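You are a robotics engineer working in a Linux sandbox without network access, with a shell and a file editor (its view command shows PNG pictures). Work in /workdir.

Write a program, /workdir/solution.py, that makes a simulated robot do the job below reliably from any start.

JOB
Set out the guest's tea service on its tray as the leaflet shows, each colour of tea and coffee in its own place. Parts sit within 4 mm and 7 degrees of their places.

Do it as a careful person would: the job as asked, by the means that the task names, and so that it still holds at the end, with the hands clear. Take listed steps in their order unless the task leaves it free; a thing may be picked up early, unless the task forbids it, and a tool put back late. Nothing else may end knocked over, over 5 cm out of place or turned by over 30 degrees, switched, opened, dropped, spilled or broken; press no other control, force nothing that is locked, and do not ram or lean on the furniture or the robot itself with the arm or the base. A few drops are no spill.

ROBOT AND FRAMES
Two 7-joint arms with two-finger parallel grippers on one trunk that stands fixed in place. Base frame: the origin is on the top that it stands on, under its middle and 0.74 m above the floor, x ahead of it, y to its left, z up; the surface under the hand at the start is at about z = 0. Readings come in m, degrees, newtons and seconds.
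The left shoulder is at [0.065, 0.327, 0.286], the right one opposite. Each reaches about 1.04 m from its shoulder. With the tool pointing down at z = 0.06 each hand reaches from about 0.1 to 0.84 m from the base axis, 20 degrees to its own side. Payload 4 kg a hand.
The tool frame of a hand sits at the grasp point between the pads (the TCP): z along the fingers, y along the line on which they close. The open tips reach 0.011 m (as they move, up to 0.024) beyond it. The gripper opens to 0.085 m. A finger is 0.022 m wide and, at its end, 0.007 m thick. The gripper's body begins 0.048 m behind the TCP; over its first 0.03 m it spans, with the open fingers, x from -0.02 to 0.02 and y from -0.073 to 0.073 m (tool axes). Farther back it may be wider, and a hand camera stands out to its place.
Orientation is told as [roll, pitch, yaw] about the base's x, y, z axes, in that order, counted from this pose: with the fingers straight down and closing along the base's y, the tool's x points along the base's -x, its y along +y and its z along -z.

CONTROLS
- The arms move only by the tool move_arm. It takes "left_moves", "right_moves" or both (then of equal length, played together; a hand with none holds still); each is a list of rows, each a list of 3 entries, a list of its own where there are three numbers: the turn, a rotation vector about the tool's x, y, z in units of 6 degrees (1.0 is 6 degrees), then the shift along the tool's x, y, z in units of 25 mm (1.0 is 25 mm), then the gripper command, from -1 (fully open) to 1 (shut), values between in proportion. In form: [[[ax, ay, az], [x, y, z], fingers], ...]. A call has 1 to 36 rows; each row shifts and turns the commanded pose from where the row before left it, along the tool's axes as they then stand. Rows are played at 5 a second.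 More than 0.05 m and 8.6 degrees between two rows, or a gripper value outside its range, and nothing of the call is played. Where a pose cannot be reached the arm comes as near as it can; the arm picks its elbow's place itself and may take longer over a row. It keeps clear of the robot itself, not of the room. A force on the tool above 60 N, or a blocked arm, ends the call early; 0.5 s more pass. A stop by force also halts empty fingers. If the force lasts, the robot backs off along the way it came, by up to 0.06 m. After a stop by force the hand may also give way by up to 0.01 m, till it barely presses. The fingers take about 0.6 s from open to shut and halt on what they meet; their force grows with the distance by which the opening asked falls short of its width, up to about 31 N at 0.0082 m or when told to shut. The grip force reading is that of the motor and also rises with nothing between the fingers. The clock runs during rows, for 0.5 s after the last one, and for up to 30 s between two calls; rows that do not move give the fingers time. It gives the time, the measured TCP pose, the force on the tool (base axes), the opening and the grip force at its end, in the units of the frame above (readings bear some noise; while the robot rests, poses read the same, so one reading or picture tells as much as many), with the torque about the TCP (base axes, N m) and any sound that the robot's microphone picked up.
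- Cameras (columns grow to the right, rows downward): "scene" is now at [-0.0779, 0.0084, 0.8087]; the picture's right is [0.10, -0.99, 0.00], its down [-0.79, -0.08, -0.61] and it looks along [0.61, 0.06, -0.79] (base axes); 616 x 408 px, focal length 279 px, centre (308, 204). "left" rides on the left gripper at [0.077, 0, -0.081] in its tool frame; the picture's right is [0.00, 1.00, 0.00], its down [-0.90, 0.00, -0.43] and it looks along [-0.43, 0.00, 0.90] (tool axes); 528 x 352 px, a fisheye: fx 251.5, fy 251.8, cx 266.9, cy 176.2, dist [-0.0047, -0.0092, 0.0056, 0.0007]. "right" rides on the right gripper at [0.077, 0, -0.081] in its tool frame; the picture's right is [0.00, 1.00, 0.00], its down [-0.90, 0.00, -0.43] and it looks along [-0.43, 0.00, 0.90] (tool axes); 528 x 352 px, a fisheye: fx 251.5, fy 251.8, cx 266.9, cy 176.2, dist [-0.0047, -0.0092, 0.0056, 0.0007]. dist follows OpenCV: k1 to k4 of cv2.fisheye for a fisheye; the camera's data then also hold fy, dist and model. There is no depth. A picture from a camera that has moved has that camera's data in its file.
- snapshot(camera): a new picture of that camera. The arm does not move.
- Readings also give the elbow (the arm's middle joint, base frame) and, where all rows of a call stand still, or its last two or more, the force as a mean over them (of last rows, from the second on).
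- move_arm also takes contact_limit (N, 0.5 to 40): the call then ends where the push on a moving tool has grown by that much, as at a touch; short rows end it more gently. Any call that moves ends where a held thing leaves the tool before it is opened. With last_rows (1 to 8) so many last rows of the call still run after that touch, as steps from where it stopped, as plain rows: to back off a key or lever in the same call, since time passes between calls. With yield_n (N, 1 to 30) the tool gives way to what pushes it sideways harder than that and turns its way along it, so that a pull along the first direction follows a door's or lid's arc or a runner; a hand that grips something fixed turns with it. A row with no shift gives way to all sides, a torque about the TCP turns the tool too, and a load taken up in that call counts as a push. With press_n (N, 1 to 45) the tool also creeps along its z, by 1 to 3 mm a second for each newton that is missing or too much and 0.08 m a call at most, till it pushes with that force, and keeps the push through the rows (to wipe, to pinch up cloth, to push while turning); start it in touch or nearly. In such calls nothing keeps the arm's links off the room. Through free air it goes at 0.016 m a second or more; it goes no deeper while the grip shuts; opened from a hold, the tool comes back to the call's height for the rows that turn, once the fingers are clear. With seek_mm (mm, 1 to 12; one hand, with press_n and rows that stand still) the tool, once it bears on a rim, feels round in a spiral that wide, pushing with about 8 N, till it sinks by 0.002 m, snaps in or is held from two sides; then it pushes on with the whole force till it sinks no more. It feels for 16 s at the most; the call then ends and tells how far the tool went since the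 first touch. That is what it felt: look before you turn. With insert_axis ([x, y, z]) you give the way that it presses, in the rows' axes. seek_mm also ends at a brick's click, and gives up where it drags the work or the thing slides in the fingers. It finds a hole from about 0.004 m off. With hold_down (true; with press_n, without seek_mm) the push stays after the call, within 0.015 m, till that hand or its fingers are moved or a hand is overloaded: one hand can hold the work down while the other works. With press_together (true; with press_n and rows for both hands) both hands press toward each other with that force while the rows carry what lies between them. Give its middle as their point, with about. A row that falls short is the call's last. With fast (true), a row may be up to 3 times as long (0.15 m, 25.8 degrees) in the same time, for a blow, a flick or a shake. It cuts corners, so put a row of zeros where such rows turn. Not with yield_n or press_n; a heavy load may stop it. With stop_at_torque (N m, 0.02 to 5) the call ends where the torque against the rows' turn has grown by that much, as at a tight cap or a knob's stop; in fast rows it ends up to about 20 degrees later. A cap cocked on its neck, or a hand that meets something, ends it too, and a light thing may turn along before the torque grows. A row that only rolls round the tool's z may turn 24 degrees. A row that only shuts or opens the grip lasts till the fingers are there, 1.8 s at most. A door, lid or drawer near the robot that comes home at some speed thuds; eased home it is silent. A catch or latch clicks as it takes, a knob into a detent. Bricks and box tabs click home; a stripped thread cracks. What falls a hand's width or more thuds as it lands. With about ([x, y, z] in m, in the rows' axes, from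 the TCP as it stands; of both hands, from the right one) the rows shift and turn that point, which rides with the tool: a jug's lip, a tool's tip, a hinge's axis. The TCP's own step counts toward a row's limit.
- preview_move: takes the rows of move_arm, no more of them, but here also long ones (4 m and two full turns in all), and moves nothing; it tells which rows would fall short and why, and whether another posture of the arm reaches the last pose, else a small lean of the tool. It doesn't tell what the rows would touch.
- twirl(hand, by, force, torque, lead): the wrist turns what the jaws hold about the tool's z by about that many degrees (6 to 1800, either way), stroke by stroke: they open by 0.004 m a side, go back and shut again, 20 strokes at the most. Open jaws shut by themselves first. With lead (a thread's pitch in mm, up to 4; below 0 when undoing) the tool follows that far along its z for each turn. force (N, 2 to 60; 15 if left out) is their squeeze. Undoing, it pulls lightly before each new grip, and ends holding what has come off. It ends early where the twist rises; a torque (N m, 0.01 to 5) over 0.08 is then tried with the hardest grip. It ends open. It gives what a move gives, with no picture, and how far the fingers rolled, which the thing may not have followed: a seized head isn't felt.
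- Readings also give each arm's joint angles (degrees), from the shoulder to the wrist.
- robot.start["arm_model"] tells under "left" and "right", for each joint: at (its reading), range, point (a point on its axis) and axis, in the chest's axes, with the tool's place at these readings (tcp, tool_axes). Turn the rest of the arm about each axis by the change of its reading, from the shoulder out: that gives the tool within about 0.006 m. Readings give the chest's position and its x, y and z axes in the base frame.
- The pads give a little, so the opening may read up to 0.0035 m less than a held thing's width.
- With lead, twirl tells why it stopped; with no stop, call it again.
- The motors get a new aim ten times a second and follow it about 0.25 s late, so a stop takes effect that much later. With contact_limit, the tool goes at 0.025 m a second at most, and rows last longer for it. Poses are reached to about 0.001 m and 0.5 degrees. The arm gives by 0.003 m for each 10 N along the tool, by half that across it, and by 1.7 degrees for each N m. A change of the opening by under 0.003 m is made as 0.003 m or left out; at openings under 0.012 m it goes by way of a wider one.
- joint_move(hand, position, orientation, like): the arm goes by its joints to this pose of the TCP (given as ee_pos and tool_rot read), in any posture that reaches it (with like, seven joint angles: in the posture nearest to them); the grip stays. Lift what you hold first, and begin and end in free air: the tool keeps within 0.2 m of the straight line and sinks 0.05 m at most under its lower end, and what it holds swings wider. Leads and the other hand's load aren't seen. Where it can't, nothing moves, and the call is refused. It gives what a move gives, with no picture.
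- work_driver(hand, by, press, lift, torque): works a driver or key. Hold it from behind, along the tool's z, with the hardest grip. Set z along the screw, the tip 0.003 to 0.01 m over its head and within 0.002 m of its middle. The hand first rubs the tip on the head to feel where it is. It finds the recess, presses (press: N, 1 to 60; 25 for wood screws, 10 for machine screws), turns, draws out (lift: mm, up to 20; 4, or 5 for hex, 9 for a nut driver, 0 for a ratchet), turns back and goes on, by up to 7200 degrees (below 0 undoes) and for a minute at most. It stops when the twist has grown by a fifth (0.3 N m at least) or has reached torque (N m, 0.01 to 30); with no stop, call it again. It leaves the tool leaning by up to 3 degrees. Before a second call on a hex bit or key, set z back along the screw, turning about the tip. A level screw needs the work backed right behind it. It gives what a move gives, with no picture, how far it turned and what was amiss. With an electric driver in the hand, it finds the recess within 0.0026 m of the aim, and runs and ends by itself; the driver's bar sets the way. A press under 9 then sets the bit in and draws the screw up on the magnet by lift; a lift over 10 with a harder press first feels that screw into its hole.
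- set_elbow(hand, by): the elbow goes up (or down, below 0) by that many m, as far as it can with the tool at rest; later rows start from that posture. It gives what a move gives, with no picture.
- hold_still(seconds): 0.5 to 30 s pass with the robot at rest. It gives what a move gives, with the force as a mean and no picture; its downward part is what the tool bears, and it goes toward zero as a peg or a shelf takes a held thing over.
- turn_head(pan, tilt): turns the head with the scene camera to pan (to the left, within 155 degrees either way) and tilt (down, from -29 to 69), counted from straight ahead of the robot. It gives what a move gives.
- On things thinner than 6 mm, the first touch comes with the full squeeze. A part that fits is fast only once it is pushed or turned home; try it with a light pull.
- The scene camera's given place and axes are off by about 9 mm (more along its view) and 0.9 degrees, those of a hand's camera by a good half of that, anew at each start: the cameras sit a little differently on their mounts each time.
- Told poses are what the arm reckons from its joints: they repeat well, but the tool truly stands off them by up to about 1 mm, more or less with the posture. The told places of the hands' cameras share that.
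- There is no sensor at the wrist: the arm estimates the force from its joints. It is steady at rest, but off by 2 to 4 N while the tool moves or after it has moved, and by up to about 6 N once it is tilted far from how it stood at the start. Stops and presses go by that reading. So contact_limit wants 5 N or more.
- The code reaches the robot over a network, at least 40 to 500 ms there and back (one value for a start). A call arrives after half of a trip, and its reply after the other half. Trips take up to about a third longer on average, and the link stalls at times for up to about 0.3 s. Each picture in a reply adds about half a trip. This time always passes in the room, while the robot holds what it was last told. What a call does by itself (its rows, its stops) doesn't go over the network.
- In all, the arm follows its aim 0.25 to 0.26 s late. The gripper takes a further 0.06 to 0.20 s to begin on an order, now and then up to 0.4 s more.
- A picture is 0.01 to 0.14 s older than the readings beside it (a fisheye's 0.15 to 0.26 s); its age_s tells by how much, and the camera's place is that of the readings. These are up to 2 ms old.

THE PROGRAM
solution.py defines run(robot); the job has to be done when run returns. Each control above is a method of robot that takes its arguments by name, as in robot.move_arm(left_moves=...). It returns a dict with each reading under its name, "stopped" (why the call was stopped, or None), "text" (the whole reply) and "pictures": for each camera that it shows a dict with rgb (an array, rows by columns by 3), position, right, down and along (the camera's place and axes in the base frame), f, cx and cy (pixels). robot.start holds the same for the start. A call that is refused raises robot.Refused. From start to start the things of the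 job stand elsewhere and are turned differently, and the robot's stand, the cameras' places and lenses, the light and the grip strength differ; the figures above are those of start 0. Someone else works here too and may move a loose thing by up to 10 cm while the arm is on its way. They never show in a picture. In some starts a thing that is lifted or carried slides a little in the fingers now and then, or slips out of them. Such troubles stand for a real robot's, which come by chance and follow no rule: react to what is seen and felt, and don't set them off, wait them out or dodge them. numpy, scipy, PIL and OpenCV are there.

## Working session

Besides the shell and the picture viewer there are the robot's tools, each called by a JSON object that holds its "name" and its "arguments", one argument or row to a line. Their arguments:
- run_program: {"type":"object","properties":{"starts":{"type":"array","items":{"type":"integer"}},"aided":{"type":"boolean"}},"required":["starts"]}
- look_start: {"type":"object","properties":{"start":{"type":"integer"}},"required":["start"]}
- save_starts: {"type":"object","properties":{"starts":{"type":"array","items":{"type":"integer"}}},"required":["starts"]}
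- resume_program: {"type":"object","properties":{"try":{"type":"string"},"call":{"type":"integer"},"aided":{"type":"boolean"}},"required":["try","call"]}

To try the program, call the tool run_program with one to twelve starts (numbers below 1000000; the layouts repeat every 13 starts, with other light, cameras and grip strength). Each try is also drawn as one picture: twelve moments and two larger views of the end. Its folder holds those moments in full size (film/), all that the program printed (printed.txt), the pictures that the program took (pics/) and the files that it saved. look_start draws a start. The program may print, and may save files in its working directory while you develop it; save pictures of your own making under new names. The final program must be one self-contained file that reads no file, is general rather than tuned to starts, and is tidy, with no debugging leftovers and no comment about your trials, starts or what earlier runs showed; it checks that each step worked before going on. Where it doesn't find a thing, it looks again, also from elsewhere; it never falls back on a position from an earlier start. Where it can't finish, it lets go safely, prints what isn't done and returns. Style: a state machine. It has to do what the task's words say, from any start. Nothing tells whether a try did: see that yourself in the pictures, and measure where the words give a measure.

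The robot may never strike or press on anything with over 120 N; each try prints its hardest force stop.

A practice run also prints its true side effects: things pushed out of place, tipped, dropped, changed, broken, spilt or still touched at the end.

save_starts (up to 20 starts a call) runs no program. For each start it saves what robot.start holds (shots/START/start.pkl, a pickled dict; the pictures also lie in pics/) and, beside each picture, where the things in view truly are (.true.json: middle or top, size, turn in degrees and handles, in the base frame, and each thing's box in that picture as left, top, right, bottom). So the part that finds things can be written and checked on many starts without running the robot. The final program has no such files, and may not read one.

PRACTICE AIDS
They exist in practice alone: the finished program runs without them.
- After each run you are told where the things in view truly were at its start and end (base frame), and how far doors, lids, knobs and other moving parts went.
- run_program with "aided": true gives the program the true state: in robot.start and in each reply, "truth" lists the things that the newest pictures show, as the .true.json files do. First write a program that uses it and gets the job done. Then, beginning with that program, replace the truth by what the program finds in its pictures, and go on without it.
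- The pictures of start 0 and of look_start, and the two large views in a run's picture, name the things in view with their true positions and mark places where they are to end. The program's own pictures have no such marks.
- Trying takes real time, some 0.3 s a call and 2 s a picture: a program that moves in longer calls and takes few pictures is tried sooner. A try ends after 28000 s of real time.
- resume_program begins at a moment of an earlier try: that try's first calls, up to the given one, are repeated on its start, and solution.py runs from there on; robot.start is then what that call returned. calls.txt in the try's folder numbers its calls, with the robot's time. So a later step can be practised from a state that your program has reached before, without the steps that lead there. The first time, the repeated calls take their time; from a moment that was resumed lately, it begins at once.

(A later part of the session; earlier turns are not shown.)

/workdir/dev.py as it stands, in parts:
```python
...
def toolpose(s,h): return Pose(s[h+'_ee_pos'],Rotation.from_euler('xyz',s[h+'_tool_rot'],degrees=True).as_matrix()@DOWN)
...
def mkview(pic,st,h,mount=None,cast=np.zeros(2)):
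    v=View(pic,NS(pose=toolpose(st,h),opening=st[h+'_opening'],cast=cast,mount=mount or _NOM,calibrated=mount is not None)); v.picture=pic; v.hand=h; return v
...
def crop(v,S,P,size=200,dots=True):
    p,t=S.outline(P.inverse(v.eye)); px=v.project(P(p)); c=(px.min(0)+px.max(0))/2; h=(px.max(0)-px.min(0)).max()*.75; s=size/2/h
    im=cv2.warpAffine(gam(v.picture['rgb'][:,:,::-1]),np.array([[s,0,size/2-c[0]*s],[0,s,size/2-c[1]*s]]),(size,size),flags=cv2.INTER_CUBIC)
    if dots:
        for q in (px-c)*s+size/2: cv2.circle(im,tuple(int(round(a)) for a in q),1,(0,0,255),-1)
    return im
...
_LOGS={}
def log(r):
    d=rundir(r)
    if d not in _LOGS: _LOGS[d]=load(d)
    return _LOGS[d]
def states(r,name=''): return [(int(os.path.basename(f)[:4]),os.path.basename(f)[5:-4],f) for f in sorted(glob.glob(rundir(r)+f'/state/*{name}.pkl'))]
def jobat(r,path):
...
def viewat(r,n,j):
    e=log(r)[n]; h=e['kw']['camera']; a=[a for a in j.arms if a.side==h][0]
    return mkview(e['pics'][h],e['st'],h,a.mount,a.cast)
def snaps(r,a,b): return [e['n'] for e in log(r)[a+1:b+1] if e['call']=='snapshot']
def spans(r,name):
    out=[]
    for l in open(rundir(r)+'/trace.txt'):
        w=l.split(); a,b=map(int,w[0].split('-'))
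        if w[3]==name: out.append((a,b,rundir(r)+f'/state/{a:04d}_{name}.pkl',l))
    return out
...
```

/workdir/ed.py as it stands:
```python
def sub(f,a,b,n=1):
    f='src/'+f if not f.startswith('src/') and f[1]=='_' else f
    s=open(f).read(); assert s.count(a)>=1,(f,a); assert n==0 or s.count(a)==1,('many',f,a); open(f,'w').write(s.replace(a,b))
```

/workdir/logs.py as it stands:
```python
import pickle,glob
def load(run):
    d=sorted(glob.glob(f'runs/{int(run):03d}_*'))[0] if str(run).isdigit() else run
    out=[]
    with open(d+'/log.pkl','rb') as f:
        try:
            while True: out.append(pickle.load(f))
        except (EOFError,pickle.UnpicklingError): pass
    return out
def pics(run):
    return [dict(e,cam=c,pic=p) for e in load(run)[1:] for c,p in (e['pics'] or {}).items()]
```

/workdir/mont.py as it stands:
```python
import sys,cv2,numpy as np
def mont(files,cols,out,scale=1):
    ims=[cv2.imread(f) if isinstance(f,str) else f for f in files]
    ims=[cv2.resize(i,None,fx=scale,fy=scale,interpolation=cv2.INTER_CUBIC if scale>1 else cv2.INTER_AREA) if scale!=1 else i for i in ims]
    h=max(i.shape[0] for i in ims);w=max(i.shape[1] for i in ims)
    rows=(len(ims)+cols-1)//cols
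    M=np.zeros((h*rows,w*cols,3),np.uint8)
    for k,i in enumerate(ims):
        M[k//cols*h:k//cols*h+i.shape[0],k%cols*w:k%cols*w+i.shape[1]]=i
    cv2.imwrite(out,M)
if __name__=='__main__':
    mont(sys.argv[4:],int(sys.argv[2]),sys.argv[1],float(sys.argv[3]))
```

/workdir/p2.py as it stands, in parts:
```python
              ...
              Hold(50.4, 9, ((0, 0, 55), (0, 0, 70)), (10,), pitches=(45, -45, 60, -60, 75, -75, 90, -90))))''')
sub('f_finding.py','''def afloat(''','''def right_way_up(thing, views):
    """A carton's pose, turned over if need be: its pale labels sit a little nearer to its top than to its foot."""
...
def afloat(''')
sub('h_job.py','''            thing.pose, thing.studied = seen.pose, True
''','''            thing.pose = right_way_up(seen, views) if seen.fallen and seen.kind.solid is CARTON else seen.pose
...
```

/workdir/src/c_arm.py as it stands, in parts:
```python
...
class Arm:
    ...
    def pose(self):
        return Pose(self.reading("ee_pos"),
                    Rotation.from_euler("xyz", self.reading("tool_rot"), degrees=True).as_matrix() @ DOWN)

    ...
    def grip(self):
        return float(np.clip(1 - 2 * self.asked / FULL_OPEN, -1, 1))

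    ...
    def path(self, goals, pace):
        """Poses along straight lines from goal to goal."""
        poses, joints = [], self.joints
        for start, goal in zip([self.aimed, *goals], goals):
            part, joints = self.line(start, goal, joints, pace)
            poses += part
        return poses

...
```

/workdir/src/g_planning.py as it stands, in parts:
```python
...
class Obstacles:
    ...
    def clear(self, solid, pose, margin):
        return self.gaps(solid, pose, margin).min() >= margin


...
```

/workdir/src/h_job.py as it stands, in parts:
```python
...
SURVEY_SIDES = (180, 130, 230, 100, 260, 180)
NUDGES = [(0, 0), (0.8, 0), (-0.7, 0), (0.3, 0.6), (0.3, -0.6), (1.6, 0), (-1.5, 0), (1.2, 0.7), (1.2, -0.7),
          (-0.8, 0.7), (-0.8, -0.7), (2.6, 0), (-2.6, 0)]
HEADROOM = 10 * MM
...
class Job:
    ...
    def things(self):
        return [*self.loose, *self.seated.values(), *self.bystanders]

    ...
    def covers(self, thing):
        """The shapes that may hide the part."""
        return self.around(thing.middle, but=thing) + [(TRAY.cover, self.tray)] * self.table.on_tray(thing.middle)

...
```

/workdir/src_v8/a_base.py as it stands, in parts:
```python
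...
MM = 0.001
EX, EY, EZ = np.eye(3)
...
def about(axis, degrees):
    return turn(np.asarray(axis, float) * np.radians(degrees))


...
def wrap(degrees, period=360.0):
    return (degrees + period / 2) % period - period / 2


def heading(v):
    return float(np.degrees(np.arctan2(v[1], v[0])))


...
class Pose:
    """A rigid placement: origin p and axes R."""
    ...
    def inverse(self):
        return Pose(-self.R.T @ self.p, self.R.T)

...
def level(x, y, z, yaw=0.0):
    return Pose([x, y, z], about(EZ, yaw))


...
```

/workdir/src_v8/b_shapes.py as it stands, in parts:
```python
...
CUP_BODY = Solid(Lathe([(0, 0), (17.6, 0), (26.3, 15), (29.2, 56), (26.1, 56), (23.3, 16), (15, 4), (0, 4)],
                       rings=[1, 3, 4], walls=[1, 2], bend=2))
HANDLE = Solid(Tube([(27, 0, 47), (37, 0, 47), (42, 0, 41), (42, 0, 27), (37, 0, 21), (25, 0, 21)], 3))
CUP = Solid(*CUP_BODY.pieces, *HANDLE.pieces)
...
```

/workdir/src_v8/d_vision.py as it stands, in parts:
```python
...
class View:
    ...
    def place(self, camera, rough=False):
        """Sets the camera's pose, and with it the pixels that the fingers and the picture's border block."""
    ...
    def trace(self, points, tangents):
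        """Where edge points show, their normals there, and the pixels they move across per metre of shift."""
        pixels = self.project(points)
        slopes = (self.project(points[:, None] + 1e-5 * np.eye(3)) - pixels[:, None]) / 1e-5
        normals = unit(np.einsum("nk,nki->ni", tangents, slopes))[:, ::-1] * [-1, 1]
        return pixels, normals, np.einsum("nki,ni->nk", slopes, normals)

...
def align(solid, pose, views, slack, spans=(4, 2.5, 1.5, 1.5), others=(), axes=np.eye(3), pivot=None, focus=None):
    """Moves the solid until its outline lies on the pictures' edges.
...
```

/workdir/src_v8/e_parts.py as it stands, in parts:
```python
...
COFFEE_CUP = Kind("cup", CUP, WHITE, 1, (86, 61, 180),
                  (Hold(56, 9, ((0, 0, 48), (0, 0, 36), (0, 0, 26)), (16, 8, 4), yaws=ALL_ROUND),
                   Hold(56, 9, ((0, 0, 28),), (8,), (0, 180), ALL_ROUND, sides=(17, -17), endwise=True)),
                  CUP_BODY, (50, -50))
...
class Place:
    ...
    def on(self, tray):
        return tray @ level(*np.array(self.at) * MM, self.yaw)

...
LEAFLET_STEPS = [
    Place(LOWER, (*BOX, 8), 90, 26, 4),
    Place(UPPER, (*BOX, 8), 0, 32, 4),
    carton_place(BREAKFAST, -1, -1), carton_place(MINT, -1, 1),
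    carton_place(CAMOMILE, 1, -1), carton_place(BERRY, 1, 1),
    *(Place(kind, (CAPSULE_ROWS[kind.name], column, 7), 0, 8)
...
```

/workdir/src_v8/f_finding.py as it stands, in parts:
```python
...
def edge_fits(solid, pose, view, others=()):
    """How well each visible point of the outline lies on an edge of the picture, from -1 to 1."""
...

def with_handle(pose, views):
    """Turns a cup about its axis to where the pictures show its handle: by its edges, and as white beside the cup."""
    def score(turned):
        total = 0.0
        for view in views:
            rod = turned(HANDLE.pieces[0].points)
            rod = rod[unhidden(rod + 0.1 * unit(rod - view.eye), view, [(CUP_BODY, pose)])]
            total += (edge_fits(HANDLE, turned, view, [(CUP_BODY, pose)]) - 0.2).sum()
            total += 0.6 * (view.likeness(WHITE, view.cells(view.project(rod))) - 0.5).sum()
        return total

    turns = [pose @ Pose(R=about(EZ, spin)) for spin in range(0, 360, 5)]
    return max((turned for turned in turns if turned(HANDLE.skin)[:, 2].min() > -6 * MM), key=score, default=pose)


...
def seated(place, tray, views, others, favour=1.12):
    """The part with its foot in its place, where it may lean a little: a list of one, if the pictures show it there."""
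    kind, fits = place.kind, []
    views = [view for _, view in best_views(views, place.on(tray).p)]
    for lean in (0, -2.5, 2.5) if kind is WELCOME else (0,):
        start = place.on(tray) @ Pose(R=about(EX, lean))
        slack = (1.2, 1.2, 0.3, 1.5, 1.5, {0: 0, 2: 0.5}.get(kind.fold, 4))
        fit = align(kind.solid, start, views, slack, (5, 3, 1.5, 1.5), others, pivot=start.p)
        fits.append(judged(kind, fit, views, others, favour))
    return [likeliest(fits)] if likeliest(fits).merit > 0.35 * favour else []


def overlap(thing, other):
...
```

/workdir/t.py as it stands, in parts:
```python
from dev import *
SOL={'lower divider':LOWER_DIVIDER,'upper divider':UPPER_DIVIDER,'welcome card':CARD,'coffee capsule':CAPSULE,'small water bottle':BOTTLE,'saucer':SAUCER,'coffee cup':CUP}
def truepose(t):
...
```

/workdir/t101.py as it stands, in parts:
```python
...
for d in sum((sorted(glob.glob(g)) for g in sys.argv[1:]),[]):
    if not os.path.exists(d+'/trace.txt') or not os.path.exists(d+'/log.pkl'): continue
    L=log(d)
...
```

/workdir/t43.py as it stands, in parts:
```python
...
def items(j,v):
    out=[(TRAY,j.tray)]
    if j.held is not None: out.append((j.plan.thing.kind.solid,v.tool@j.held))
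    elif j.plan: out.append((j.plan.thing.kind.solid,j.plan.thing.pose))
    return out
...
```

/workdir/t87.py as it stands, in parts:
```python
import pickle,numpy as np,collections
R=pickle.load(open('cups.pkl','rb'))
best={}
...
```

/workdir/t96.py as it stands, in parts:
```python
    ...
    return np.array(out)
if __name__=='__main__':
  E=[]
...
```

```bash
cd /workdir && python3 - <<'E'
from ed import sub
sub('h_job.py','''NUDGES = [(0, 0), (0.8, 0), (-0.7, 0), (0.3, 0.6), (0.3, -0.6), (1.6, 0), (-1.5, 0), (1.2, 0.7), (1.2, -0.7),
          (-0.8, 0.7), (-0.8, -0.7), (2.6, 0), (-2.6, 0)]''','''NUDGES = [(0.4, 0), (1.0, -0.3), (0.6, 0.5), (0.3, -0.7), (-0.3, 0), (1.4, 0.4), (1.3, -0.8), (0.3, 1.0), (2.0, 0),
          (-0.6, -0.6), (-0.6, 0.7), (2.8, 0), (-1.5, 0), (-2.4, 0)]''')
E
ls runs/033_start88 | head -20; tail -32 runs/033_start88/trace.txt | cut -c1-140; cat > p_.py <<'E'
from dev import *
r='033_start88'
for n,s,f in states(r):
    if n>440 and s in('grasp','carry','seat','verify','choose','finish'):
        j=jobat(r,f)
        cups=[t for t in j.things() if t.kind is COFFEE_CUP]
        print(n,s,[(t.pose.p.round(3).tolist(),round(t.pose.yaw,1),round(t.pose.tilt)) for t in cups], j.held and round((j.arm.pose@j.held).yaw,1))
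E
python3 p_.py
```

```text
calls.txt
film
film.png
log.pkl
pics
printed.txt
solution.py
state
trace.txt
480-487 t1297 cpu0 approach -> GRASP 
487-490 t1304 cpu0 grasp -> CARRY 
490-493 t1318 cpu0 carry -> AIM 
493-494 t1318 cpu1 aim -> SEAT 
494-496 t1327 cpu0 seat -> RELEASE 
496-500 t1334 cpu0 release -> VERIFY 
500-501 t1334 cpu3 verify -> CHOOSE 
501-501 t1334 cpu0 choose -> STUDY 
501-512 t1372 cpu13 study -> CHOOSE 
512-512 t1372 cpu0 choose -> DETOUR 
512-512 t1372 cpu0 detour -> APPROACH 
512-519 t1402 cpu0 approach -> GRASP 
519-522 t1408 cpu0 grasp -> CARRY 
522-524 t1417 cpu0 carry -> AIM 
524-525 t1417 cpu1 aim -> SEAT 
525-527 t1426 cpu0 seat -> RELEASE 
527-531 t1434 cpu0 release -> VERIFY 
531-532 t1434 cpu1 verify -> CHOOSE 
532-532 t1434 cpu0 choose -> STUDY 
532-543 t1466 cpu9 study -> CHOOSE 
543-543 t1466 cpu0 choose -> APPROACH cup left cost 1.3 at [0.604 0.105 0.037] tilt 0 lean 0,0 
543-550 t1495 cpu0 approach -> GRASP 
550-553 t1502 cpu0 grasp -> CARRY 
553-555 t1511 cpu0 carry -> AIM 
555-556 t1511 cpu1 aim -> SEAT 
556-558 t1518 cpu0 seat -> RELEASE 
558-562 t1526 cpu0 release -> VERIFY 
562-563 t1526 cpu2 verify -> CHOOSE 
563-563 t1526 cpu0 choose -> CHOOSE 
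563-563 t1526 cpu0 choose -> INSPECT 
563-570 t1557 cpu10 inspect -> FINISH 
570-571 t1571 cpu0 finish -> DONE 
446 verify [([0.706, 0.231, 0.009], -144.5, 0), ([0.717, 0.044, 0.025], -146.8, 86)] None
447 choose [([0.706, 0.231, 0.009], -144.5, 0), ([0.717, 0.044, 0.025], -146.8, 86)] None
455 grasp [([0.707, 0.231, 0.009], -143.7, 0), ([0.717, 0.044, 0.025], -146.8, 86)] None
458 carry [([0.707, 0.231, 0.009], -143.7, 0), ([0.717, 0.044, 0.025], -146.8, 86)] -143.6
462 seat [([0.707, 0.231, 0.009], -143.7, 0), ([0.717, 0.044, 0.025], -146.8, 86)] 90.9
468 verify [([0.596, 0.467, 0.016], 90.0, 0), ([0.717, 0.044, 0.025], -146.8, 86)] None
469 choose [([0.717, 0.044, 0.025], -146.8, 86), ([0.596, 0.468, 0.016], 91.3, 0)] None
480 choose [([0.716, 0.044, 0.025], -147.2, 86), ([0.596, 0.468, 0.016], 91.3, 0)] None
487 grasp [([0.717, 0.044, 0.025], -147.1, 86), ([0.596, 0.468, 0.016], 91.3, 0)] None
490 carry [([0.717, 0.044, 0.025], -147.1, 86), ([0.596, 0.468, 0.016], 91.3, 0)] -147.0
494 seat [([0.717, 0.044, 0.025], -147.1, 86), ([0.596, 0.468, 0.016], 91.3, 0)] 48.2
500 verify [([0.558, 0.08, 0.034], 48.3, 86), ([0.596, 0.468, 0.016], 91.3, 0)] None
501 choose [([0.559, 0.081, 0.034], 48.7, 86), ([0.596, 0.468, 0.016], 91.3, 0)] None
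512 choose [([0.558, 0.08, 0.034], 46.6, 86), ([0.596, 0.468, 0.016], 91.3, 0)] None
519 grasp [([0.559, 0.079, 0.034], 46.9, 86), ([0.596, 0.468, 0.016], 91.3, 0)] None
522 carry [([0.559, 0.079, 0.034], 46.9, 86), ([0.596, 0.468, 0.016], 91.3, 0)] 46.6
525 seat [([0.559, 0.079, 0.034], 46.9, 86), ([0.596, 0.468, 0.016], 91.3, 0)] -89.0
531 verify [([0.602, 0.112, 0.009], -90.0, 0), ([0.596, 0.468, 0.016], 91.3, 0)] None
532 choose [([0.602, 0.112, 0.009], -87.5, 0), ([0.596, 0.468, 0.016], 91.3, 0)] None
543 choose [([0.603, 0.112, 0.009], -89.1, 0), ([0.596, 0.468, 0.016], 91.3, 0)] None
550 grasp [([0.604, 0.113, 0.009], -89.0, 0), ([0.596, 0.468, 0.016], 91.3, 0)] None
553 carry [([0.604, 0.113, 0.009], -89.0, 0), ([0.596, 0.468, 0.016], 91.3, 0)] -88.8
556 seat [([0.604, 0.113, 0.009], -89.0, 0), ([0.596, 0.467, 0.016], 91.3, 0)] 89.4
562 verify [([0.596, 0.358, 0.016], 90.0, 0), ([0.596, 0.467, 0.016], 91.3, 0)] None
563 choose [([0.596, 0.466, 0.016], 91.3, 0), ([0.595, 0.358, 0.016], 88.9, 0)] None
570 finish [([0.596, 0.467, 0.016], 91.3, 0), ([0.596, 0.359, 0.016], 88.9, 0)] None
```

```bash
cd /workdir && grep -n "CUP\b\|CUP_BODY\|^HANDLE" -A1 src/b_shapes.py | head -20; cat > p_.py <<'E'
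from dev import *
r='033_start88'
f=[f for n,s,f in states(r) if n==563 and s=='inspect'][0]
j=jobat(r,f); ns=[549,552,556,563]+snaps(r,563,570)
ns=[n for n in snaps(r,543,570)]
cups=[t for t in j.things() if t.kind is COFFEE_CUP]
rows=[]
for c in cups:
    ims=[]
    for n in ns[-4:]:
        v=viewat(r,n,j); ims.append(crop(v,HANDLE,c.pose,300))
    rows.append(np.hstack(ims))
    views=[viewat(r,n,j) for n in ns[-3:]]
    for y in (-8,-4,0,4,8):
        P=c.pose@Pose(R=about(EZ,y))
        fit=align(CUP,P,views,(1.2,1.2,.3,1.5,1.5,8),(5,3,1.5,1.5),j.covers(c),pivot=P.p)
        print(round(P.yaw,1),round(fit.pose.yaw,1),round(fit.support,3),[round(float((edge_fits(HANDLE,P,v,[(CUP_BODY,P)])).sum()),1) for v in views])
cv2.imwrite('v/a.png',np.vstack(rows))
E
python3 p_.py
```

```text
232:CUP_BODY = Solid(Lathe([(0, 0), (17.6, 0), (26.3, 15), (29.2, 56), (26.1, 56), (23.3, 16), (15, 4), (0, 4)],
233-                       rings=[1, 3, 4], walls=[1, 2], bend=2))
234:HANDLE = Solid(Tube([(27, 0, 47), (37, 0, 47), (42, 0, 41), (42, 0, 27), (37, 0, 21), (25, 0, 21)], 3))
235:CUP = Solid(*CUP_BODY.pieces, *HANDLE.pieces)
236-CASE = Solid(Block((-120, -85, 0), (120, 85, 60)))
83.3 82.7 0.791 [3.5, 6.6, 5.3]
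87.3 82.7 0.786 [1.3, 3.4, 0.9]
91.3 92.6 0.735 [-0.2, 3.0, 1.0]
95.3 92.7 0.733 [-4.3, -0.1, -1.1]
99.3 92.7 0.738 [-4.3, -3.8, -3.4]
80.9 81.7 0.738 [8.3, 11.1, 4.9]
84.9 87.9 0.737 [5.4, 10.0, 4.0]
88.9 88.5 0.714 [8.9, 13.6, 12.0]
92.9 90.5 0.73 [3.1, 2.7, -3.8]
96.9 97.7 0.701 [4.2, 3.1, 4.2]
```

View /workdir/v/a.png

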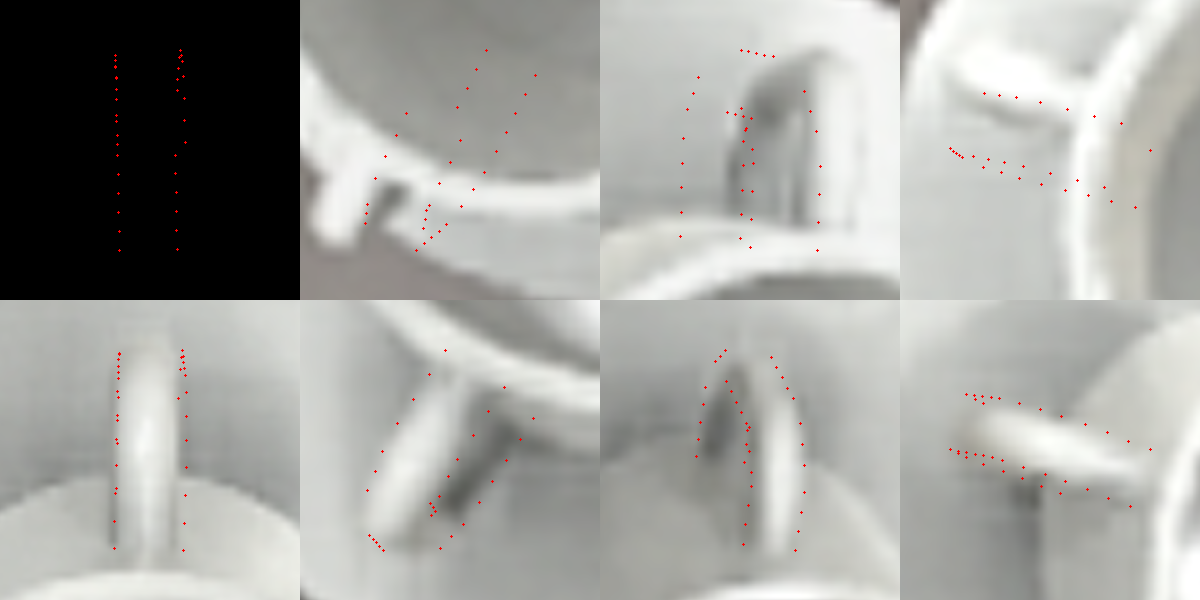

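```bash
cd /workdir && grep -l truly runs/033_start88/*.txt; cat > p_.py <<'E'
from dev import *
r='033_start88'
S=states(r); ims=[]
for n in snaps(r,425,469):
    f=[s for s in S if s[0]>=n][0]; j=jobat(r,f[2]); v=viewat(r,n,j)
    if not log(r)[n]['tag'].endswith('cup') : continue
    P=v.tool@j.held if log(r)[n]['tag'].startswith('aim') else j.plan.thing.pose
    I=crop(v,CUP,P,400); cv2.putText(I,f'{n} {log(r)[n]["tag"]}',(5,20),0,.6,(255,0,0),2); ims.append(I)
while len(ims)%3: ims.append(ims[0]*0)
cv2.imwrite('v/a.png',np.vstack([np.hstack(ims[i:i+3]) for i in range(0,len(ims),3)]))
E
python3 p_.py; cat src/d_vision.py | head -230
```

```text
# --------------------------------------------------------------------------- pictures

TONES = np.array([[1 / 3, 1.4, -0.6], [1 / 3, -1.4, -0.6], [1 / 3, 0.0, 1.2]], np.float32)
POCKET_HUE = np.array([0.065, -0.115])


@dataclass(frozen=True)
class Hue:
    """A colour: its palest and deepest tint as (log r/g, log b/g), and the spread about them.

    light: the brightness, as a share of a picture's usual one, that rules the colour out, and that fully suits it."""

    pale: tuple
    deep: tuple
    spread: float
    light: tuple = (-1.0, 0.0)


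WHITE = Hue((0.0, 0.02), (0.0, -0.02), 0.028, light=(0.3, 0.55))


def doubled(normals):
    """Directions with their angles doubled, so that opposite ones agree."""
    return np.c_[normals[:, 0] ** 2 - normals[:, 1] ** 2, 2 * normals[:, 0] * normals[:, 1]]


def told_camera(picture):
    """A camera's pose as its picture tells it: x to the right, y down, z along the view."""
    axes = np.array([picture[name] for name in ("right", "down", "along")], float)
    return Pose(picture["position"], Rotation.from_matrix(axes.T).as_matrix())


class View:
    """A picture of a hand camera. That rides on the arm's tool, so its pose is taken from there."""

    def __init__(self, picture, arm):
        rgb = np.asarray(picture["rgb"], np.float32)
        self.focal = np.array([picture["f"], picture.get("fy", picture["f"])])
        self.centre = np.array([picture["cx"], picture["cy"]])
        self.dist = picture["dist"] if picture.get("model") == "fisheye" else None
        self.tool, self.opening, self.cast = arm.pose, arm.opening, arm.cast
        self.tones = cv2.GaussianBlur(rgb, (0, 0), 0.7) @ TONES
        self.place(self.tool @ arm.mount, rough=not arm.calibrated)
        dx, dy = (cv2.Sobel(self.tones, cv2.CV_32F, *order) / 8 for order in ((1, 0), (0, 1)))
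        energy = (dx * dx + dy * dy).sum(axis=2)
        grain = float(np.sqrt(np.median(energy[60:260, 120:400])))
        floor = (1.5 * grain + 0.015 * self.tones[..., 0]) ** 2
        flow = np.dstack([(dx * dx - dy * dy).sum(axis=2), 2 * (dx * dy).sum(axis=2)])
        self.flow = cv2.GaussianBlur(flow / (energy + floor)[..., None], (0, 0), 0.8)
        soft = cv2.GaussianBlur(rgb, (0, 0), 1.2)
        logs = np.log(soft + 6)
        self.chroma, self.glare = logs[..., ::2] - logs[..., 1:2], soft.min(axis=2) > 225

    def likeness(self, hue, cells=...):
        """How like the hue the pixels are, from 0 to 1."""
        pale, deep, cast, (poor, good) = np.float32([hue.pale, hue.deep, self.cast, hue.light])
        apart = (self.chroma[cells] - cast) * ~self.glare[cells][..., None] - pale
        apart -= np.clip(apart @ (deep - pale) / np.sum((deep - pale) ** 2), 0, 1)[..., None] * (deep - pale)
        light = self.tones[..., 0][cells] / self.usual_light
        return (np.exp(-0.5 * (apart[..., 0] ** 2 + apart[..., 1] ** 2) / hue.spread ** 2)
                * np.clip((light - poor) / (good - poor), 0, 1))

    def place(self, camera, rough=False):
        """Sets the camera's pose, and with it the pixels that the fingers and the picture's border block."""
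        self.eye, self.axes = camera.p, camera.R.T
        height, width = self.tones.shape[:2]
        blocked = np.ones((height, width), np.uint8)
        blocked[4:-4, 4:-4] = 0
        if self.dist is not None:
            rows, columns = np.ogrid[:height, :width]
            blocked[np.hypot(columns - self.centre[0], rows - self.centre[1]) > self.focal[0]] = 1
        fingers, size = np.zeros_like(blocked), 37 if rough else 9
        for slabs in hand(round(self.opening / MM)).pieces[:4]:
            for corners in self.project(self.tool(slabs.corners)):
                cv2.fillConvexPoly(fingers, cv2.convexHull(corners.round().astype(np.int32)), 1)
        self.blocked = (blocked | cv2.dilate(fingers, np.ones((size, size), np.uint8))).astype(bool)
        self.usual_light = np.median(self.tones[..., 0][~self.blocked])

    def softened(self):
        """The view with wider edges, which a rough guess of an outline still meets."""
        view = copy.copy(self)
        view.flow = cv2.GaussianBlur(self.flow, (0, 0), 1.8)
        return view

    def project(self, points):
        local = (np.asarray(points) - self.eye) @ self.axes.T
        if self.dist is None:
            return self.centre + self.focal * local[..., :2] / np.maximum(local[..., 2:], 1e-3)
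        side = np.maximum(np.hypot(local[..., 0], local[..., 1]), 1e-12)
        angle = np.arctan2(side, local[..., 2]).clip(max=1.4)
        bent = angle * np.polyval([*self.dist[::-1], 1.0], angle * angle)
        return self.centre + self.focal * local[..., :2] * (bent / side)[..., None]

    def cells(self, pixels):
        """Row and column of each pixel, kept inside the picture."""
        height, width = self.blocked.shape
        return ((pixels[..., 1] + 0.5).astype(int).clip(0, height - 1),
                (pixels[..., 0] + 0.5).astype(int).clip(0, width - 1))

    def sees(self, points):
        return ~self.blocked[self.cells(self.project(points))]

    def trace(self, points, tangents):
        """Where edge points show, their normals there, and the pixels they move across per metre of shift."""
        pixels = self.project(points)
        slopes = (self.project(points[:, None] + 1e-5 * np.eye(3)) - pixels[:, None]) / 1e-5
        normals = unit(np.einsum("nk,nki->ni", tangents, slopes))[:, ::-1] * [-1, 1]
        return pixels, normals, np.einsum("nki,ni->nk", slopes, normals)

    def nearest_edges(self, pixels, normals, span, two_toned=False, masked=True):
        """The offset along each normal to the best edge within span pixels, and whether there is one.

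        With two_toned, only edges count that get darker along the normal; with masked, none on the fingers."""
        steps = np.arange(-span - 1.5, span + 1.6, 0.5)
        grid = (pixels[:, None] + normals[:, None] * steps[:, None]).astype(np.float32)
        tones = cv2.remap(self.tones, grid[..., 0], grid[..., 1], cv2.INTER_CUBIC)
        change = tones[:, :-2] - tones[:, 2:]
        strength = change[..., 0] if two_toned else np.linalg.norm(change, axis=2)
        before, here, after = strength[:, :-2], strength[:, 1:-1], strength[:, 2:]
        steps, grid = steps[2:-2], grid[:, 2:-2]
        cells = self.cells(grid)
        aligned = (self.flow[cells] * doubled(normals)[:, None]).sum(axis=2)
        merit = (np.sqrt(here.clip(0)) * (here >= before) * (here > after) * (aligned > 0.25)
                 * ~(self.blocked[cells] & masked) * np.exp(-0.8 * (steps / span) ** 2))
        best, rows = merit.argmax(axis=1), np.arange(len(pixels))
        a, b, c = before[rows, best], here[rows, best], after[rows, best]
        return steps[best] + 0.25 * (a - c) / np.minimum(a - 2 * b + c, -1e-9), merit[rows, best] > 0


def unhidden(points, view, others):
    """Which of the points neither the fingers nor the others (pairs of solid and pose) hide."""
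    seen = view.sees(points)
    for other, place in others:
        inverse = place.inverse
        seen[seen] = ~other.hides(inverse(points[seen]), inverse(view.eye), slack=-1 * MM)
    return seen


def visible_outline(solid, pose, view, others=()):
    """Points and tangents of the solid's edges that show in the view."""
    points, tangents = solid.outline(pose.inverse(view.eye))
    points, tangents = pose(points), tangents @ pose.R.T
    seen = unhidden(points, view, others)
    return points[seen], tangents[seen]


def agreement(solid, pose, view, shifts, most=70):
    """For each shift of the pose: the summed agreement of outline and picture, and how much of the outline shows."""
    points, tangents = solid.outline(pose.inverse(view.eye))
    pick = np.linspace(0, len(points) - 1, min(most, len(points))).astype(int)
    points, tangents = pose(points[pick]), tangents[pick] @ pose.R.T
    _, normals, _ = view.trace(points, tangents)
    results = []
    for first in range(0, len(shifts), 500):
        cells = view.cells(view.project(points + shifts[first:first + 500, None]))
        seen = ~view.blocked[cells]
        fits = (view.flow[cells] * doubled(normals)).sum(axis=2)
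        results.append([(fits * seen).mean(axis=1), seen.mean(axis=1)])
    return np.hstack(results)


def grid(half_x, half_y, step, heights=(0.0,)):
    xs, ys = (np.arange(-int(half / step), int(half / step) + 1) * step for half in (half_x, half_y))
    return np.array(list(itertools.product(xs, ys, heights)))


def robust_solve(J, offsets, scale, stiffness, drift, weights=1.0):
    """The step that best explains the offsets (pixels), held back toward where the unknowns began."""
    step = np.zeros(J.shape[1])
    for _ in range(5):
        w = weights / (1 + ((offsets - J @ step) / scale) ** 2)
        step = np.linalg.solve((J.T * w) @ J + np.diag(stiffness), (J.T * w) @ offsets - stiffness * drift)
    return step


@dataclass
class Fit:
    pose: Pose
    support: float
    count: int


def align(solid, pose, views, slack, spans=(4, 2.5, 1.5, 1.5), others=(), axes=np.eye(3), pivot=None, focus=None):
    """Moves the solid until its outline lies on the pictures' edges.

    slack tells how freely it may shift along (mm) and turn about (degrees) the given axes, through pivot.
    With focus, edges near that point count most."""
    slack = np.maximum(np.r_[np.array(slack[:3]) * MM, np.radians(slack[3:])], 1e-7)
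    pivot = pose(solid.middle) if pivot is None else pivot
    drift, support, count = np.zeros(6), 0.0, 0
    for span in spans:
        rows, offsets, weights, count = [], [], [], 0
        for view in views:
            points, tangents = visible_outline(solid, pose, view, others)
            if len(points) < 5:
                continue
            pixels, normals, slopes = view.trace(points, tangents)
            offset, found = view.nearest_edges(pixels, normals, span, solid.two_toned)
            rows.append(np.c_[slopes @ axes, np.cross(points - pivot, slopes) @ axes][found])
            offsets.append(offset[found])
            distance = np.linalg.norm(points[found] - focus, axis=1) if focus is not None else 0 * offset[found]
            weights.append(1 / (1 + (distance / 0.07) ** 2))
            count += len(points)
        if not rows or sum(map(len, rows)) < 8:
            return Fit(pose, 0.0, count)
        J, offsets = np.vstack(rows), np.concatenate(offsets)
        step = robust_solve(J, offsets, max(0.5, span / 3), 1 / slack ** 2, drift, np.concatenate(weights))
        support = float((np.abs(offsets - J @ step) < 1.0).sum() / count)
        pose = pose.turned(axes @ step[3:], pivot).shifted(axes @ step[:3])
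        pivot, drift = pivot + axes @ step[:3], drift + step
    return Fit(pose, support, count)


def seek_tray(views, near, reach, spread):
    """The level pose, within reach (m, x and y) and spread (degrees) of near, at which the tray shows best."""
    distance = min(np.linalg.norm(view.eye - near.p) for view in views)
    shifts, guesses = grid(*reach, 0.003 + 0.004 * distance), []
    for yaw in range(-spread, spread + 1, 2 if distance < 0.6 else 4):
        pose = level(*near.p, near.yaw + yaw)
        scores = np.mean([agreement(TRAY, pose, view, shifts, 150)[0] for view in views], axis=0)
        guesses.append((scores.max(), pose.shifted(shifts[scores.argmax()])))
    return max(guesses, key=lambda pair: pair[0])


def calibrate(views, mount, tray, known):
    """Refines a hand camera's pose in the tool's frame from pictures of the tray and the open pads.

    The tray's pose is refined with it, though only a little if that is known."""
    drift = np.zeros(9)
```

View /workdir/v/a.png

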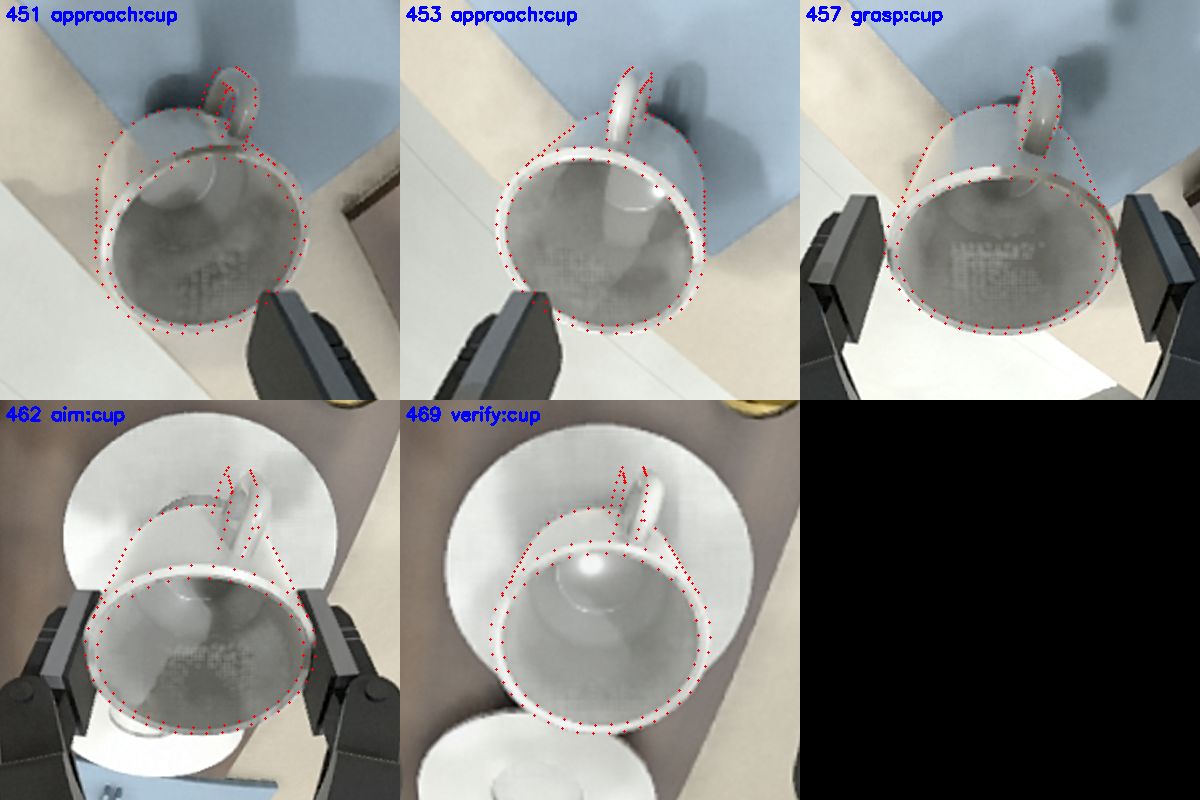

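```bash
cd /workdir && cat > t102.py <<'E'
from dev import *
import dev
# collect cup views: (run, kind of view, pose predicted, views, truth yaw)
out=[]
for d in sum((sorted(glob.glob(g)) for g in sys.argv[1:]),[]):
    if not os.path.exists(d+'/trace.txt') or not os.path.exists(d+'/log.pkl'): continue
    L=log(d); S=states(d)
    def truth(n,P):
        T=[t for t in L[n]['st'].get('truth') or [] if t['name']=='coffee cup' and np.linalg.norm(np.array(t['centre'][:2])-P.p[:2])<.03]
        return T[0]['yaw'] if T else None
    for name in('grasp','aim','verify','inspect'):
        for a,b,f,l in spans(d,name):
            j=jobat(d,f); ns=snaps(d,a,b)
            if not ns: continue
            if name=='inspect': items=[t.pose for p,t in j.seated.items() if t.kind is COFFEE_CUP]
            elif j.plan.thing.kind is not COFFEE_CUP or not j.plan.place or j.plan.thing.pose.tilt>20: continue
            elif name=='aim': items=[toolpose(L[ns[0]]['st'],j.arm.side)@j.held]
            else: items=[j.plan.thing.pose]
            gy=None if name=='inspect' else round(wrap(heading(j.plan.grip.R[:,0])))
            a_=j.arms[L[ns[0]]['kw']['camera']=='left']
            for P in items:
                out.append(dict(run=d[5:],n=ns,name=name,P=(P.p,P.R),gy=gy,truth=truth(ns[0],P),mount=(a_.mount.p,a_.mount.R),cast=a_.cast,h=a_.side,pics=[(L[n]['pics'][a_.side],{k:v for k,v in L[n]['st'].items() if k.startswith(a_.side)}) for n in ns]))
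    dev._LOGS.clear()
pickle.dump(out,open('cups.pkl','wb')); print(len(out), sum(o['truth'] is not None for o in out))
E
python3 t102.py 'runs/033_*' 'runs/029_*' 'runs/028_*' 'runs/026_*' 'runs/025_*' 'runs/024_*' 2>&1 | tail -3; ls -la cups.pkl; cat > t103.py <<'E'
from dev import *
C=pickle.load(open('cups.pkl','rb'))
def vs(o): return [mkview(p,st,o['h'],Pose(*o['mount']),o['cast']) for p,st in o['pics']]
def scan(P,views,spins=np.arange(-15,15.1,1.5)):
    return np.array([sum((edge_fits(HANDLE,P@Pose(R=about(EZ,s)),v,[(CUP_BODY,P)])-0.2).sum() for v in views) for s in spins]),spins
if __name__=='__main__':
  last=None
  for o in C:
    P=Pose(*o['P']); views=vs(o)
    P=align(CUP_BODY,P,views,(2,2,1,1,1,0),(5,3,1.5,1.5),axes=P.R).pose
    sc,sp=scan(P,views); i=sc.argmax(); far=np.abs(sp-sp[i])>4
    o['res']=(wrap(P.yaw+sp[i]),sp[i],sc[i],sc[far].max())
  by={}
  for o in C: by.setdefault(o['run'],[]).append(o)
  for r,os_ in by.items():
    print(r[:3]+r[9:],' '.join(f"{o['name'][0]}{'' if o['name']!='grasp' else '('+str(o['gy'])+')'}:{o['res'][1]:+.0f}/{o['res'][2]:.0f}/{o['res'][3]:.0f}"+(f"[{wrap(o['truth']-Pose(*o['P']).yaw):+.0f}]" if o['truth'] is not None else '') for o in sorted(os_,key=lambda o:o['n'][0])))
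E
python3 t103.py
```

```text
346 94
-rw-r--r-- 1 agent agent 217473041 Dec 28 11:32 cups.pkl
03377 g(0):+0/19/6 a:+0/6/2 v:-2/11/2 g(0):+0/19/7 a:+0/13/2 v:+0/11/4 i:-3/9/1 i:+0/14/7
03378 g(0):+0/14/6 a:+0/5/2 v:+0/6/1 g(-60):+0/10/2 a:-2/2/2 v:-2/5/1 i:-2/5/-6 i:-2/13/2
03379 g(0):+0/18/5 a:+0/7/2 v:+0/10/3 g(0):+0/14/7 a:+0/7/2 v:-2/10/4 i:-2/15/5 i:+0/14/5
03380 g(0):+0/15/6 a:+0/5/2 v:+0/6/3 g(0):+0/20/5 a:+0/11/1 v:+0/12/3 i:+0/13/3 i:+0/17/6
03382 g(45):+0/5/-2 a:+0/9/-1 v:+0/4/-2 g(30):-12/3/2 a:+2/2/1 a:+0/1/1 a:-3/2/-1 v:+0/3/2 i:+2/11/3 i:+0/16/8
03383 g(0):+0/19/6 a:+0/4/3 v:+0/10/1 g(30):-2/9/3 a:-2/6/3 v:+0/4/2 i:+0/9/1 i:+2/15/6
03384 g(0):+0/13/5 a:+0/6/3 v:+0/11/3 g(0):+0/16/3 a:+0/10/1 v:+0/11/5 i:+0/14/2 i:+0/10/6
03386 g(0):+0/17/8 a:+0/7/2 v:+2/8/2 g(0):+0/14/8 a:+0/7/1 v:+0/14/5 i:+0/13/-2 i:+0/24/12
03387 g(0):+0/18/6 a:+0/7/2 v:+0/13/5 g(0):-2/17/8 a:+0/7/2 v:-2/9/5 i:-2/8/-7 i:+0/17/9
03388 g(15):+0/8/-0 a:-6/4/-2 v:-14/9/6 g(0):+0/21/4 a:+0/8/2 v:+0/10/5 i:-8/11/-3 i:+0/15/9
03389 g(0):+0/16/5 a:+0/7/5 v:+0/11/4 g(-60):+2/5/-0 a:+2/4/3 v:-4/3/-2 i:+0/8/-4 i:+0/9/5
02964 g(0):+0/15/5 a:+0/10/3 v:+0/13/6 g(0):-2/14/6 a:+0/9/3 v:+0/9/3 i:+0/14/8 i:+0/15/1
02965 g(0):-2/18/8 a:-2/7/4 v:+0/11/7 g(30):+0/11/-0 a:-2/7/-1 v:+0/5/1 i:+0/17/3 i:+0/10/-4
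02966 g(0):+0/13/4 a:+0/13/3 v:+0/17/5 g(0):+0/19/6 a:+0/8/1 v:+0/11/4 i:+0/23/11 i:+0/12/-1
02967 g(0):+0/15/3 a:+0/9/2 v:+0/13/5 g(0):-9/7/6 a:-3/5/2 a:+0/6/5 a:-8/3/2 v:+0/8/2 i:+0/11/-0 i:+0/11/1
02969 g(0):+0/18/4 a:+0/14/6 v:+0/18/6 g(-15):+0/5/0 a:+8/4/1 v:+0/4/2 i:+0/15/2 i:+0/10/1
02970 g(0):+0/19/6 a:+0/11/3 v:+0/16/6 g(30):+0/9/5 a:-2/9/3 v:-6/1/1 i:+0/20/14 i:+0/9/3
02971 g(0):+0/17/7 a:+0/7/1 v:-2/11/5 g(0):+0/15/0 a:+0/8/1 v:+0/10/2 i:+0/18/10 i:+0/12/-5
02972 g(0):+2/18/6 a:+0/12/5 v:+0/18/8 g(0):+0/9/1 a:+0/7/3 v:-2/12/5 i:+0/20/10 i:+0/11/-8
02974 g(0):-2/18/6 a:-2/13/4 v:+0/17/7 g(0):+0/19/6 a:+2/5/-0 v:+0/9/1 i:+0/15/10 i:+0/15/2
02975 g(15):+0/10/1 a:+0/7/-1 v:-8/9/7 g(0):+0/19/9 a:+0/5/1 v:+0/8/3 i:+0/14/11 i:-2/11/-9
02976 g(0):+0/19/5 a:+0/13/4 v:+0/16/5 g(-60):+2/4/-1 a:+2/5/1 v:+0/-0/-2 i:+0/14/3 i:-4/8/-9
02852 g(0):-2/17/5[-1] a:+0/14/4[+0] v:+0/17/5[-0] g(30):+0/8/-3[-1] a:+3/4/-0[+3] v:+2/6/5[+2] i:+0/10/1[+0] i:+0/12/2[+0]
02853 g(0):+0/19/5[-1] a:+0/17/6[+0] v:+0/17/7[+0] g(-15):+0/13/3[+0] a:+9/4/2[-0] v:+0/4/4[+0] i:+0/18/9[+0] i:-2/14/2[-1]
02854 g(0):+0/19/4[+0] g(-15):+0/6/5[-0] a:+8/4/4[-1] v:+0/6/2[+0] g(0):+0/16/6[-1] a:+0/4/2[-1] v:+0/12/4[+0] i:-2/16/9[-0] i:+0/8/-2[+1]
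02856 g(0):+0/17/4[-0] a:+0/13/4[+0] v:+0/14/4[-0] g(-15):+0/3/-3[-0] a:+8/5/1[+0] v:+0/3/2[-0] i:+0/19/4[-0] i:+0/8/2[+0]
02857 g(0):-2/17/7[-1] g(30):-2/10/4[-2] a:-2/10/1[-1] v:+0/6/2[+1] g(0):+0/19/6[-0] a:+0/6/4[+0] v:+0/7/2[+1] i:+0/15/3[+1] i:+0/10/4[+2]
02858 g(0):+0/14/7[-0] g(-120):+0/1/0[-1] a:-15/0/0[-0] v:+0/5/-4[+0] g(-15):+0/9/3[+0] a:+8/4/1[-0] v:+0/5/4[+1] i:-2/10/5[+0] i:-2/10/-6[-0]
02860 g(0):+0/18/6[-0] g(30):+0/10/-0[-0] a:+3/6/-1[+2] v:+0/9/4[+1] i:+0/23/13[+2]
02861 g(0):+0/13/3[-0] g(-30):+0/14/0[+0] a:+0/7/-2[+0] v:+0/8/3[+0] g(0):+2/16/7[+1] g(-30):+0/9/-0[-0] a:+6/1/-1[-3] v:+6/3/2[-3] i:+0/17/8[+0] i:-2/12/-5[-1]
02662 g(15):+0/8/-0[+1] g(-15):+0/9/4[-0] a:+0/8/4[+0] v:+0/9/3[+0] g(15):+0/11/6[+0] a:-9/2/2[+0] v:-9/8/3[-1] i:-2/16/8[-0] i:+0/16/-3[+1]
02560 g(0):+0/18/6[-0] a:+0/13/4[-0] v:+0/12/7[-0] g(0):+0/16/4[+0] g(0):+0/20/6[-0] a:+0/6/1[-0] v:+0/8/3[-0] i:+0/13/6[+1] i:+0/11/-7[+0]
02563 g(0):+0/19/6[+0] g(0):+0/20/5[-0] a:+0/15/4[-0] a:+0/10/2[+1] v:+0/12/6[+0] g(-60):+2/5/-2[-0] a:-3/4/-2[-3] v:-3/-0/-2[-2] i:+0/16/5[+0] i:-3/8/-5[-3]
02452 g(0):+0/19/5 a:+0/14/4 v:+0/13/6 g(30):+0/8/-4 a:+0/4/0 v:-2/7/4 i:-2/10/3 i:+2/7/-0
02454 g(0):+0/15/4 a:+0/11/2 v:+0/19/4 g(0):+0/10/8 a:+0/5/3 v:+0/10/3 i:+0/13/7 i:-2/10/-2
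02457 g(0):+0/17/8 a:+0/9/5 v:+0/10/3 g(30):-2/9/4 a:-2/7/5 v:+2/3/2 i:+0/14/7 i:+0/13/4
02458 g(0):+0/14/7 a:+0/9/4 v:+0/17/7 g(0):+0/13/3 a:+0/6/1 v:-2/10/5 i:-9/5/4 i:-2/8/-7
02459 g(0):+0/14/7 a:+0/13/5 v:+0/15/7 g(0):+0/5/2 a:+0/6/3 v:-2/12/6 i:-2/14/11 i:-3/9/-7
02460 g(0):-2/17/6 a:-2/12/4 v:+0/15/7 g(0):+0/16/5 a:+0/6/1 v:+0/10/3 i:+0/17/6 i:-2/11/-6
02461 g(0):+0/15/2 a:+0/13/4 v:+0/11/5 g(0):+0/13/6 a:+0/4/0 v:+0/6/1 i:+0/13/4 i:-2/13/-0
02462 g(15):+0/7/-2 a:-2/3/1 v:-9/9/3 g(0):+0/16/6 a:+0/7/1 v:+0/9/2 i:+0/8/4 i:+0/15/-3
02463 g(0):+0/19/6 a:+0/12/3 v:+0/17/6 g(-60):+0/5/-1 a:+0/3/1 v:-2/-1/-3 i:+0/23/10 i:-3/10/-6
```

```bash
cd /workdir && python3 - <<'E'
from ed import sub
sub('f_finding.py','def with_handle(pose, views):','def with_handle(pose, views, spins=range(0, 360, 5)):')
sub('f_finding.py','for spin in range(0, 360, 5)]\n    return max((turned','for spin in spins]\n    return max((turned')
sub('f_finding.py','''        start = place.on(tray) @ Pose(R=about(EX, lean))
        slack = (1.2, 1.2, 0.3, 1.5, 1.5, {0: 0, 2: 0.5}.get(kind.fold, 4))
        fit = align(kind.solid, start, views, slack, (5, 3, 1.5, 1.5), others, pivot=start.p)
''','''        start = place.on(tray) @ Pose(R=about(EX, lean))
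        slack, spans = (1.2, 1.2, 0.3, 1.5, 1.5, {0: 0, 2: 0.5}.get(kind.fold, 4)), (5, 3, 1.5, 1.5)
        if kind.body and len(views) > 1:
            start = align(kind.body, start, views, (*slack[:5], 0), spans, others, pivot=start.p).pose
            start, spans = with_handle(start, views, np.arange(-18, 18.1, 1.5)), spans[-2:]
        fit = align(kind.solid, start, views, slack, spans, others, pivot=start.p)
''')
E
cat > t104.py <<'E'
from dev import *
import dev
C=[o for o in pickle.load(open('cups.pkl','rb')) if o['name']=='inspect']
from t103 import vs
res=[]
for o in C:
    P=Pose(*o['P']); views=vs(o); place=LEAFLET_STEPS[17]
    tray=level(*P.p[:2],0,0)@level(*np.array(place.at[:2])*MM,0).inverse
    s=seated(place,tray,views,[],1.3)
    y=s[0].pose.yaw if s else None
    res.append((o['run'],round(P.yaw,1),y and round(y,1),o['truth']))
print([r for r in res if r[2] is None or abs(r[2]-90)>2.5])
print(np.std([r[2]-r[3] for r in res if r[3]]),np.mean([r[2]-r[3] for r in res if r[3]]),max(abs(r[2]-r[3]) for r in res if r[3]),len(res))
Y={}
for d in sorted(glob.glob('runs/033_*')+glob.glob('runs/029_*')):
    S=states(d,'finish')
    if not S: continue
    j=jobat(d,S[-1][2])
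    for p,t in j.seated.items():
        off=p.on(j.tray).inverse@t.pose
        Y.setdefault(p.kind.name,[]).append((abs(wrap(off.yaw,360/p.kind.fold)) if p.kind.fold else 0,np.hypot(*off.p[:2])/MM,off.tilt))
    dev._LOGS.clear()
for k,v in Y.items(): print(k,np.sort(v,0)[-3:].T.round(1).tolist())
E
python3 t104.py
```

```text
[('033_start88', 91.3, 82.8, None), ('033_start89', 86.7, 79.5, None), ('029_start75', 90.3, 82.1, None), ('029_start76', 90.8, 86.3, None), ('028_start61', 88.4, 85.8, 87.0), ('025_start63', 90.6, 86.2, 88.0), ('024_start58', 89.1, 81.1, None), ('024_start59', 90.5, 87.3, None), ('024_start59', 90.0, 87.2, None), ('024_start63', 91.6, 87.3, None)]
0.7121237121497184 -1.1619047619047616 2.0999999999999943 83
lower divider [[0.2, 0.2, 0.3], [0.9, 1.2, 1.6], [1.7, 2.0, 2.3]]
upper divider [[0.3, 0.3, 0.4], [0.7, 2.1, 2.4], [1.3, 2.7, 2.9]]
breakfast tea [[0.3, 0.3, 0.4], [0.7, 0.7, 0.7], [0.9, 0.9, 1.0]]
mint tea [[0.4, 0.5, 0.6], [0.6, 0.7, 0.8], [0.8, 0.9, 0.9]]
camomile tea [[0.8, 0.9, 1.0], [0.6, 0.6, 0.6], [0.6, 0.7, 2.5]]
berry tea [[0.5, 0.6, 0.9], [0.9, 1.0, 1.0], [0.7, 0.7, 0.8]]
milk pot [[0.0, 0.0, 0.0], [1.2, 1.2, 1.4], [1.8, 1.8, 1.8]]
teal capsule [[0.0, 0.0, 0.0], [0.9, 0.9, 1.0], [1.3, 1.4, 2.1]]
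gold capsule [[0.0, 0.0, 0.0], [0.8, 0.9, 1.2], [1.4, 1.4, 1.5]]
water bottle [[0.0, 0.0, 0.0], [1.7, 1.9, 2.1], [0.7, 0.7, 0.8]]
welcome card [[0.3, 0.4, 0.4], [1.0, 1.0, 1.3], [3.8, 3.8, 4.0]]
saucer [[0.0, 0.0, 0.0], [1.4, 1.6, 2.1], [1.7, 1.7, 1.8]]
cup [[1.3, 1.9, 3.3], [1.4, 1.6, 1.7], [0.7, 0.8, 0.9]]
```

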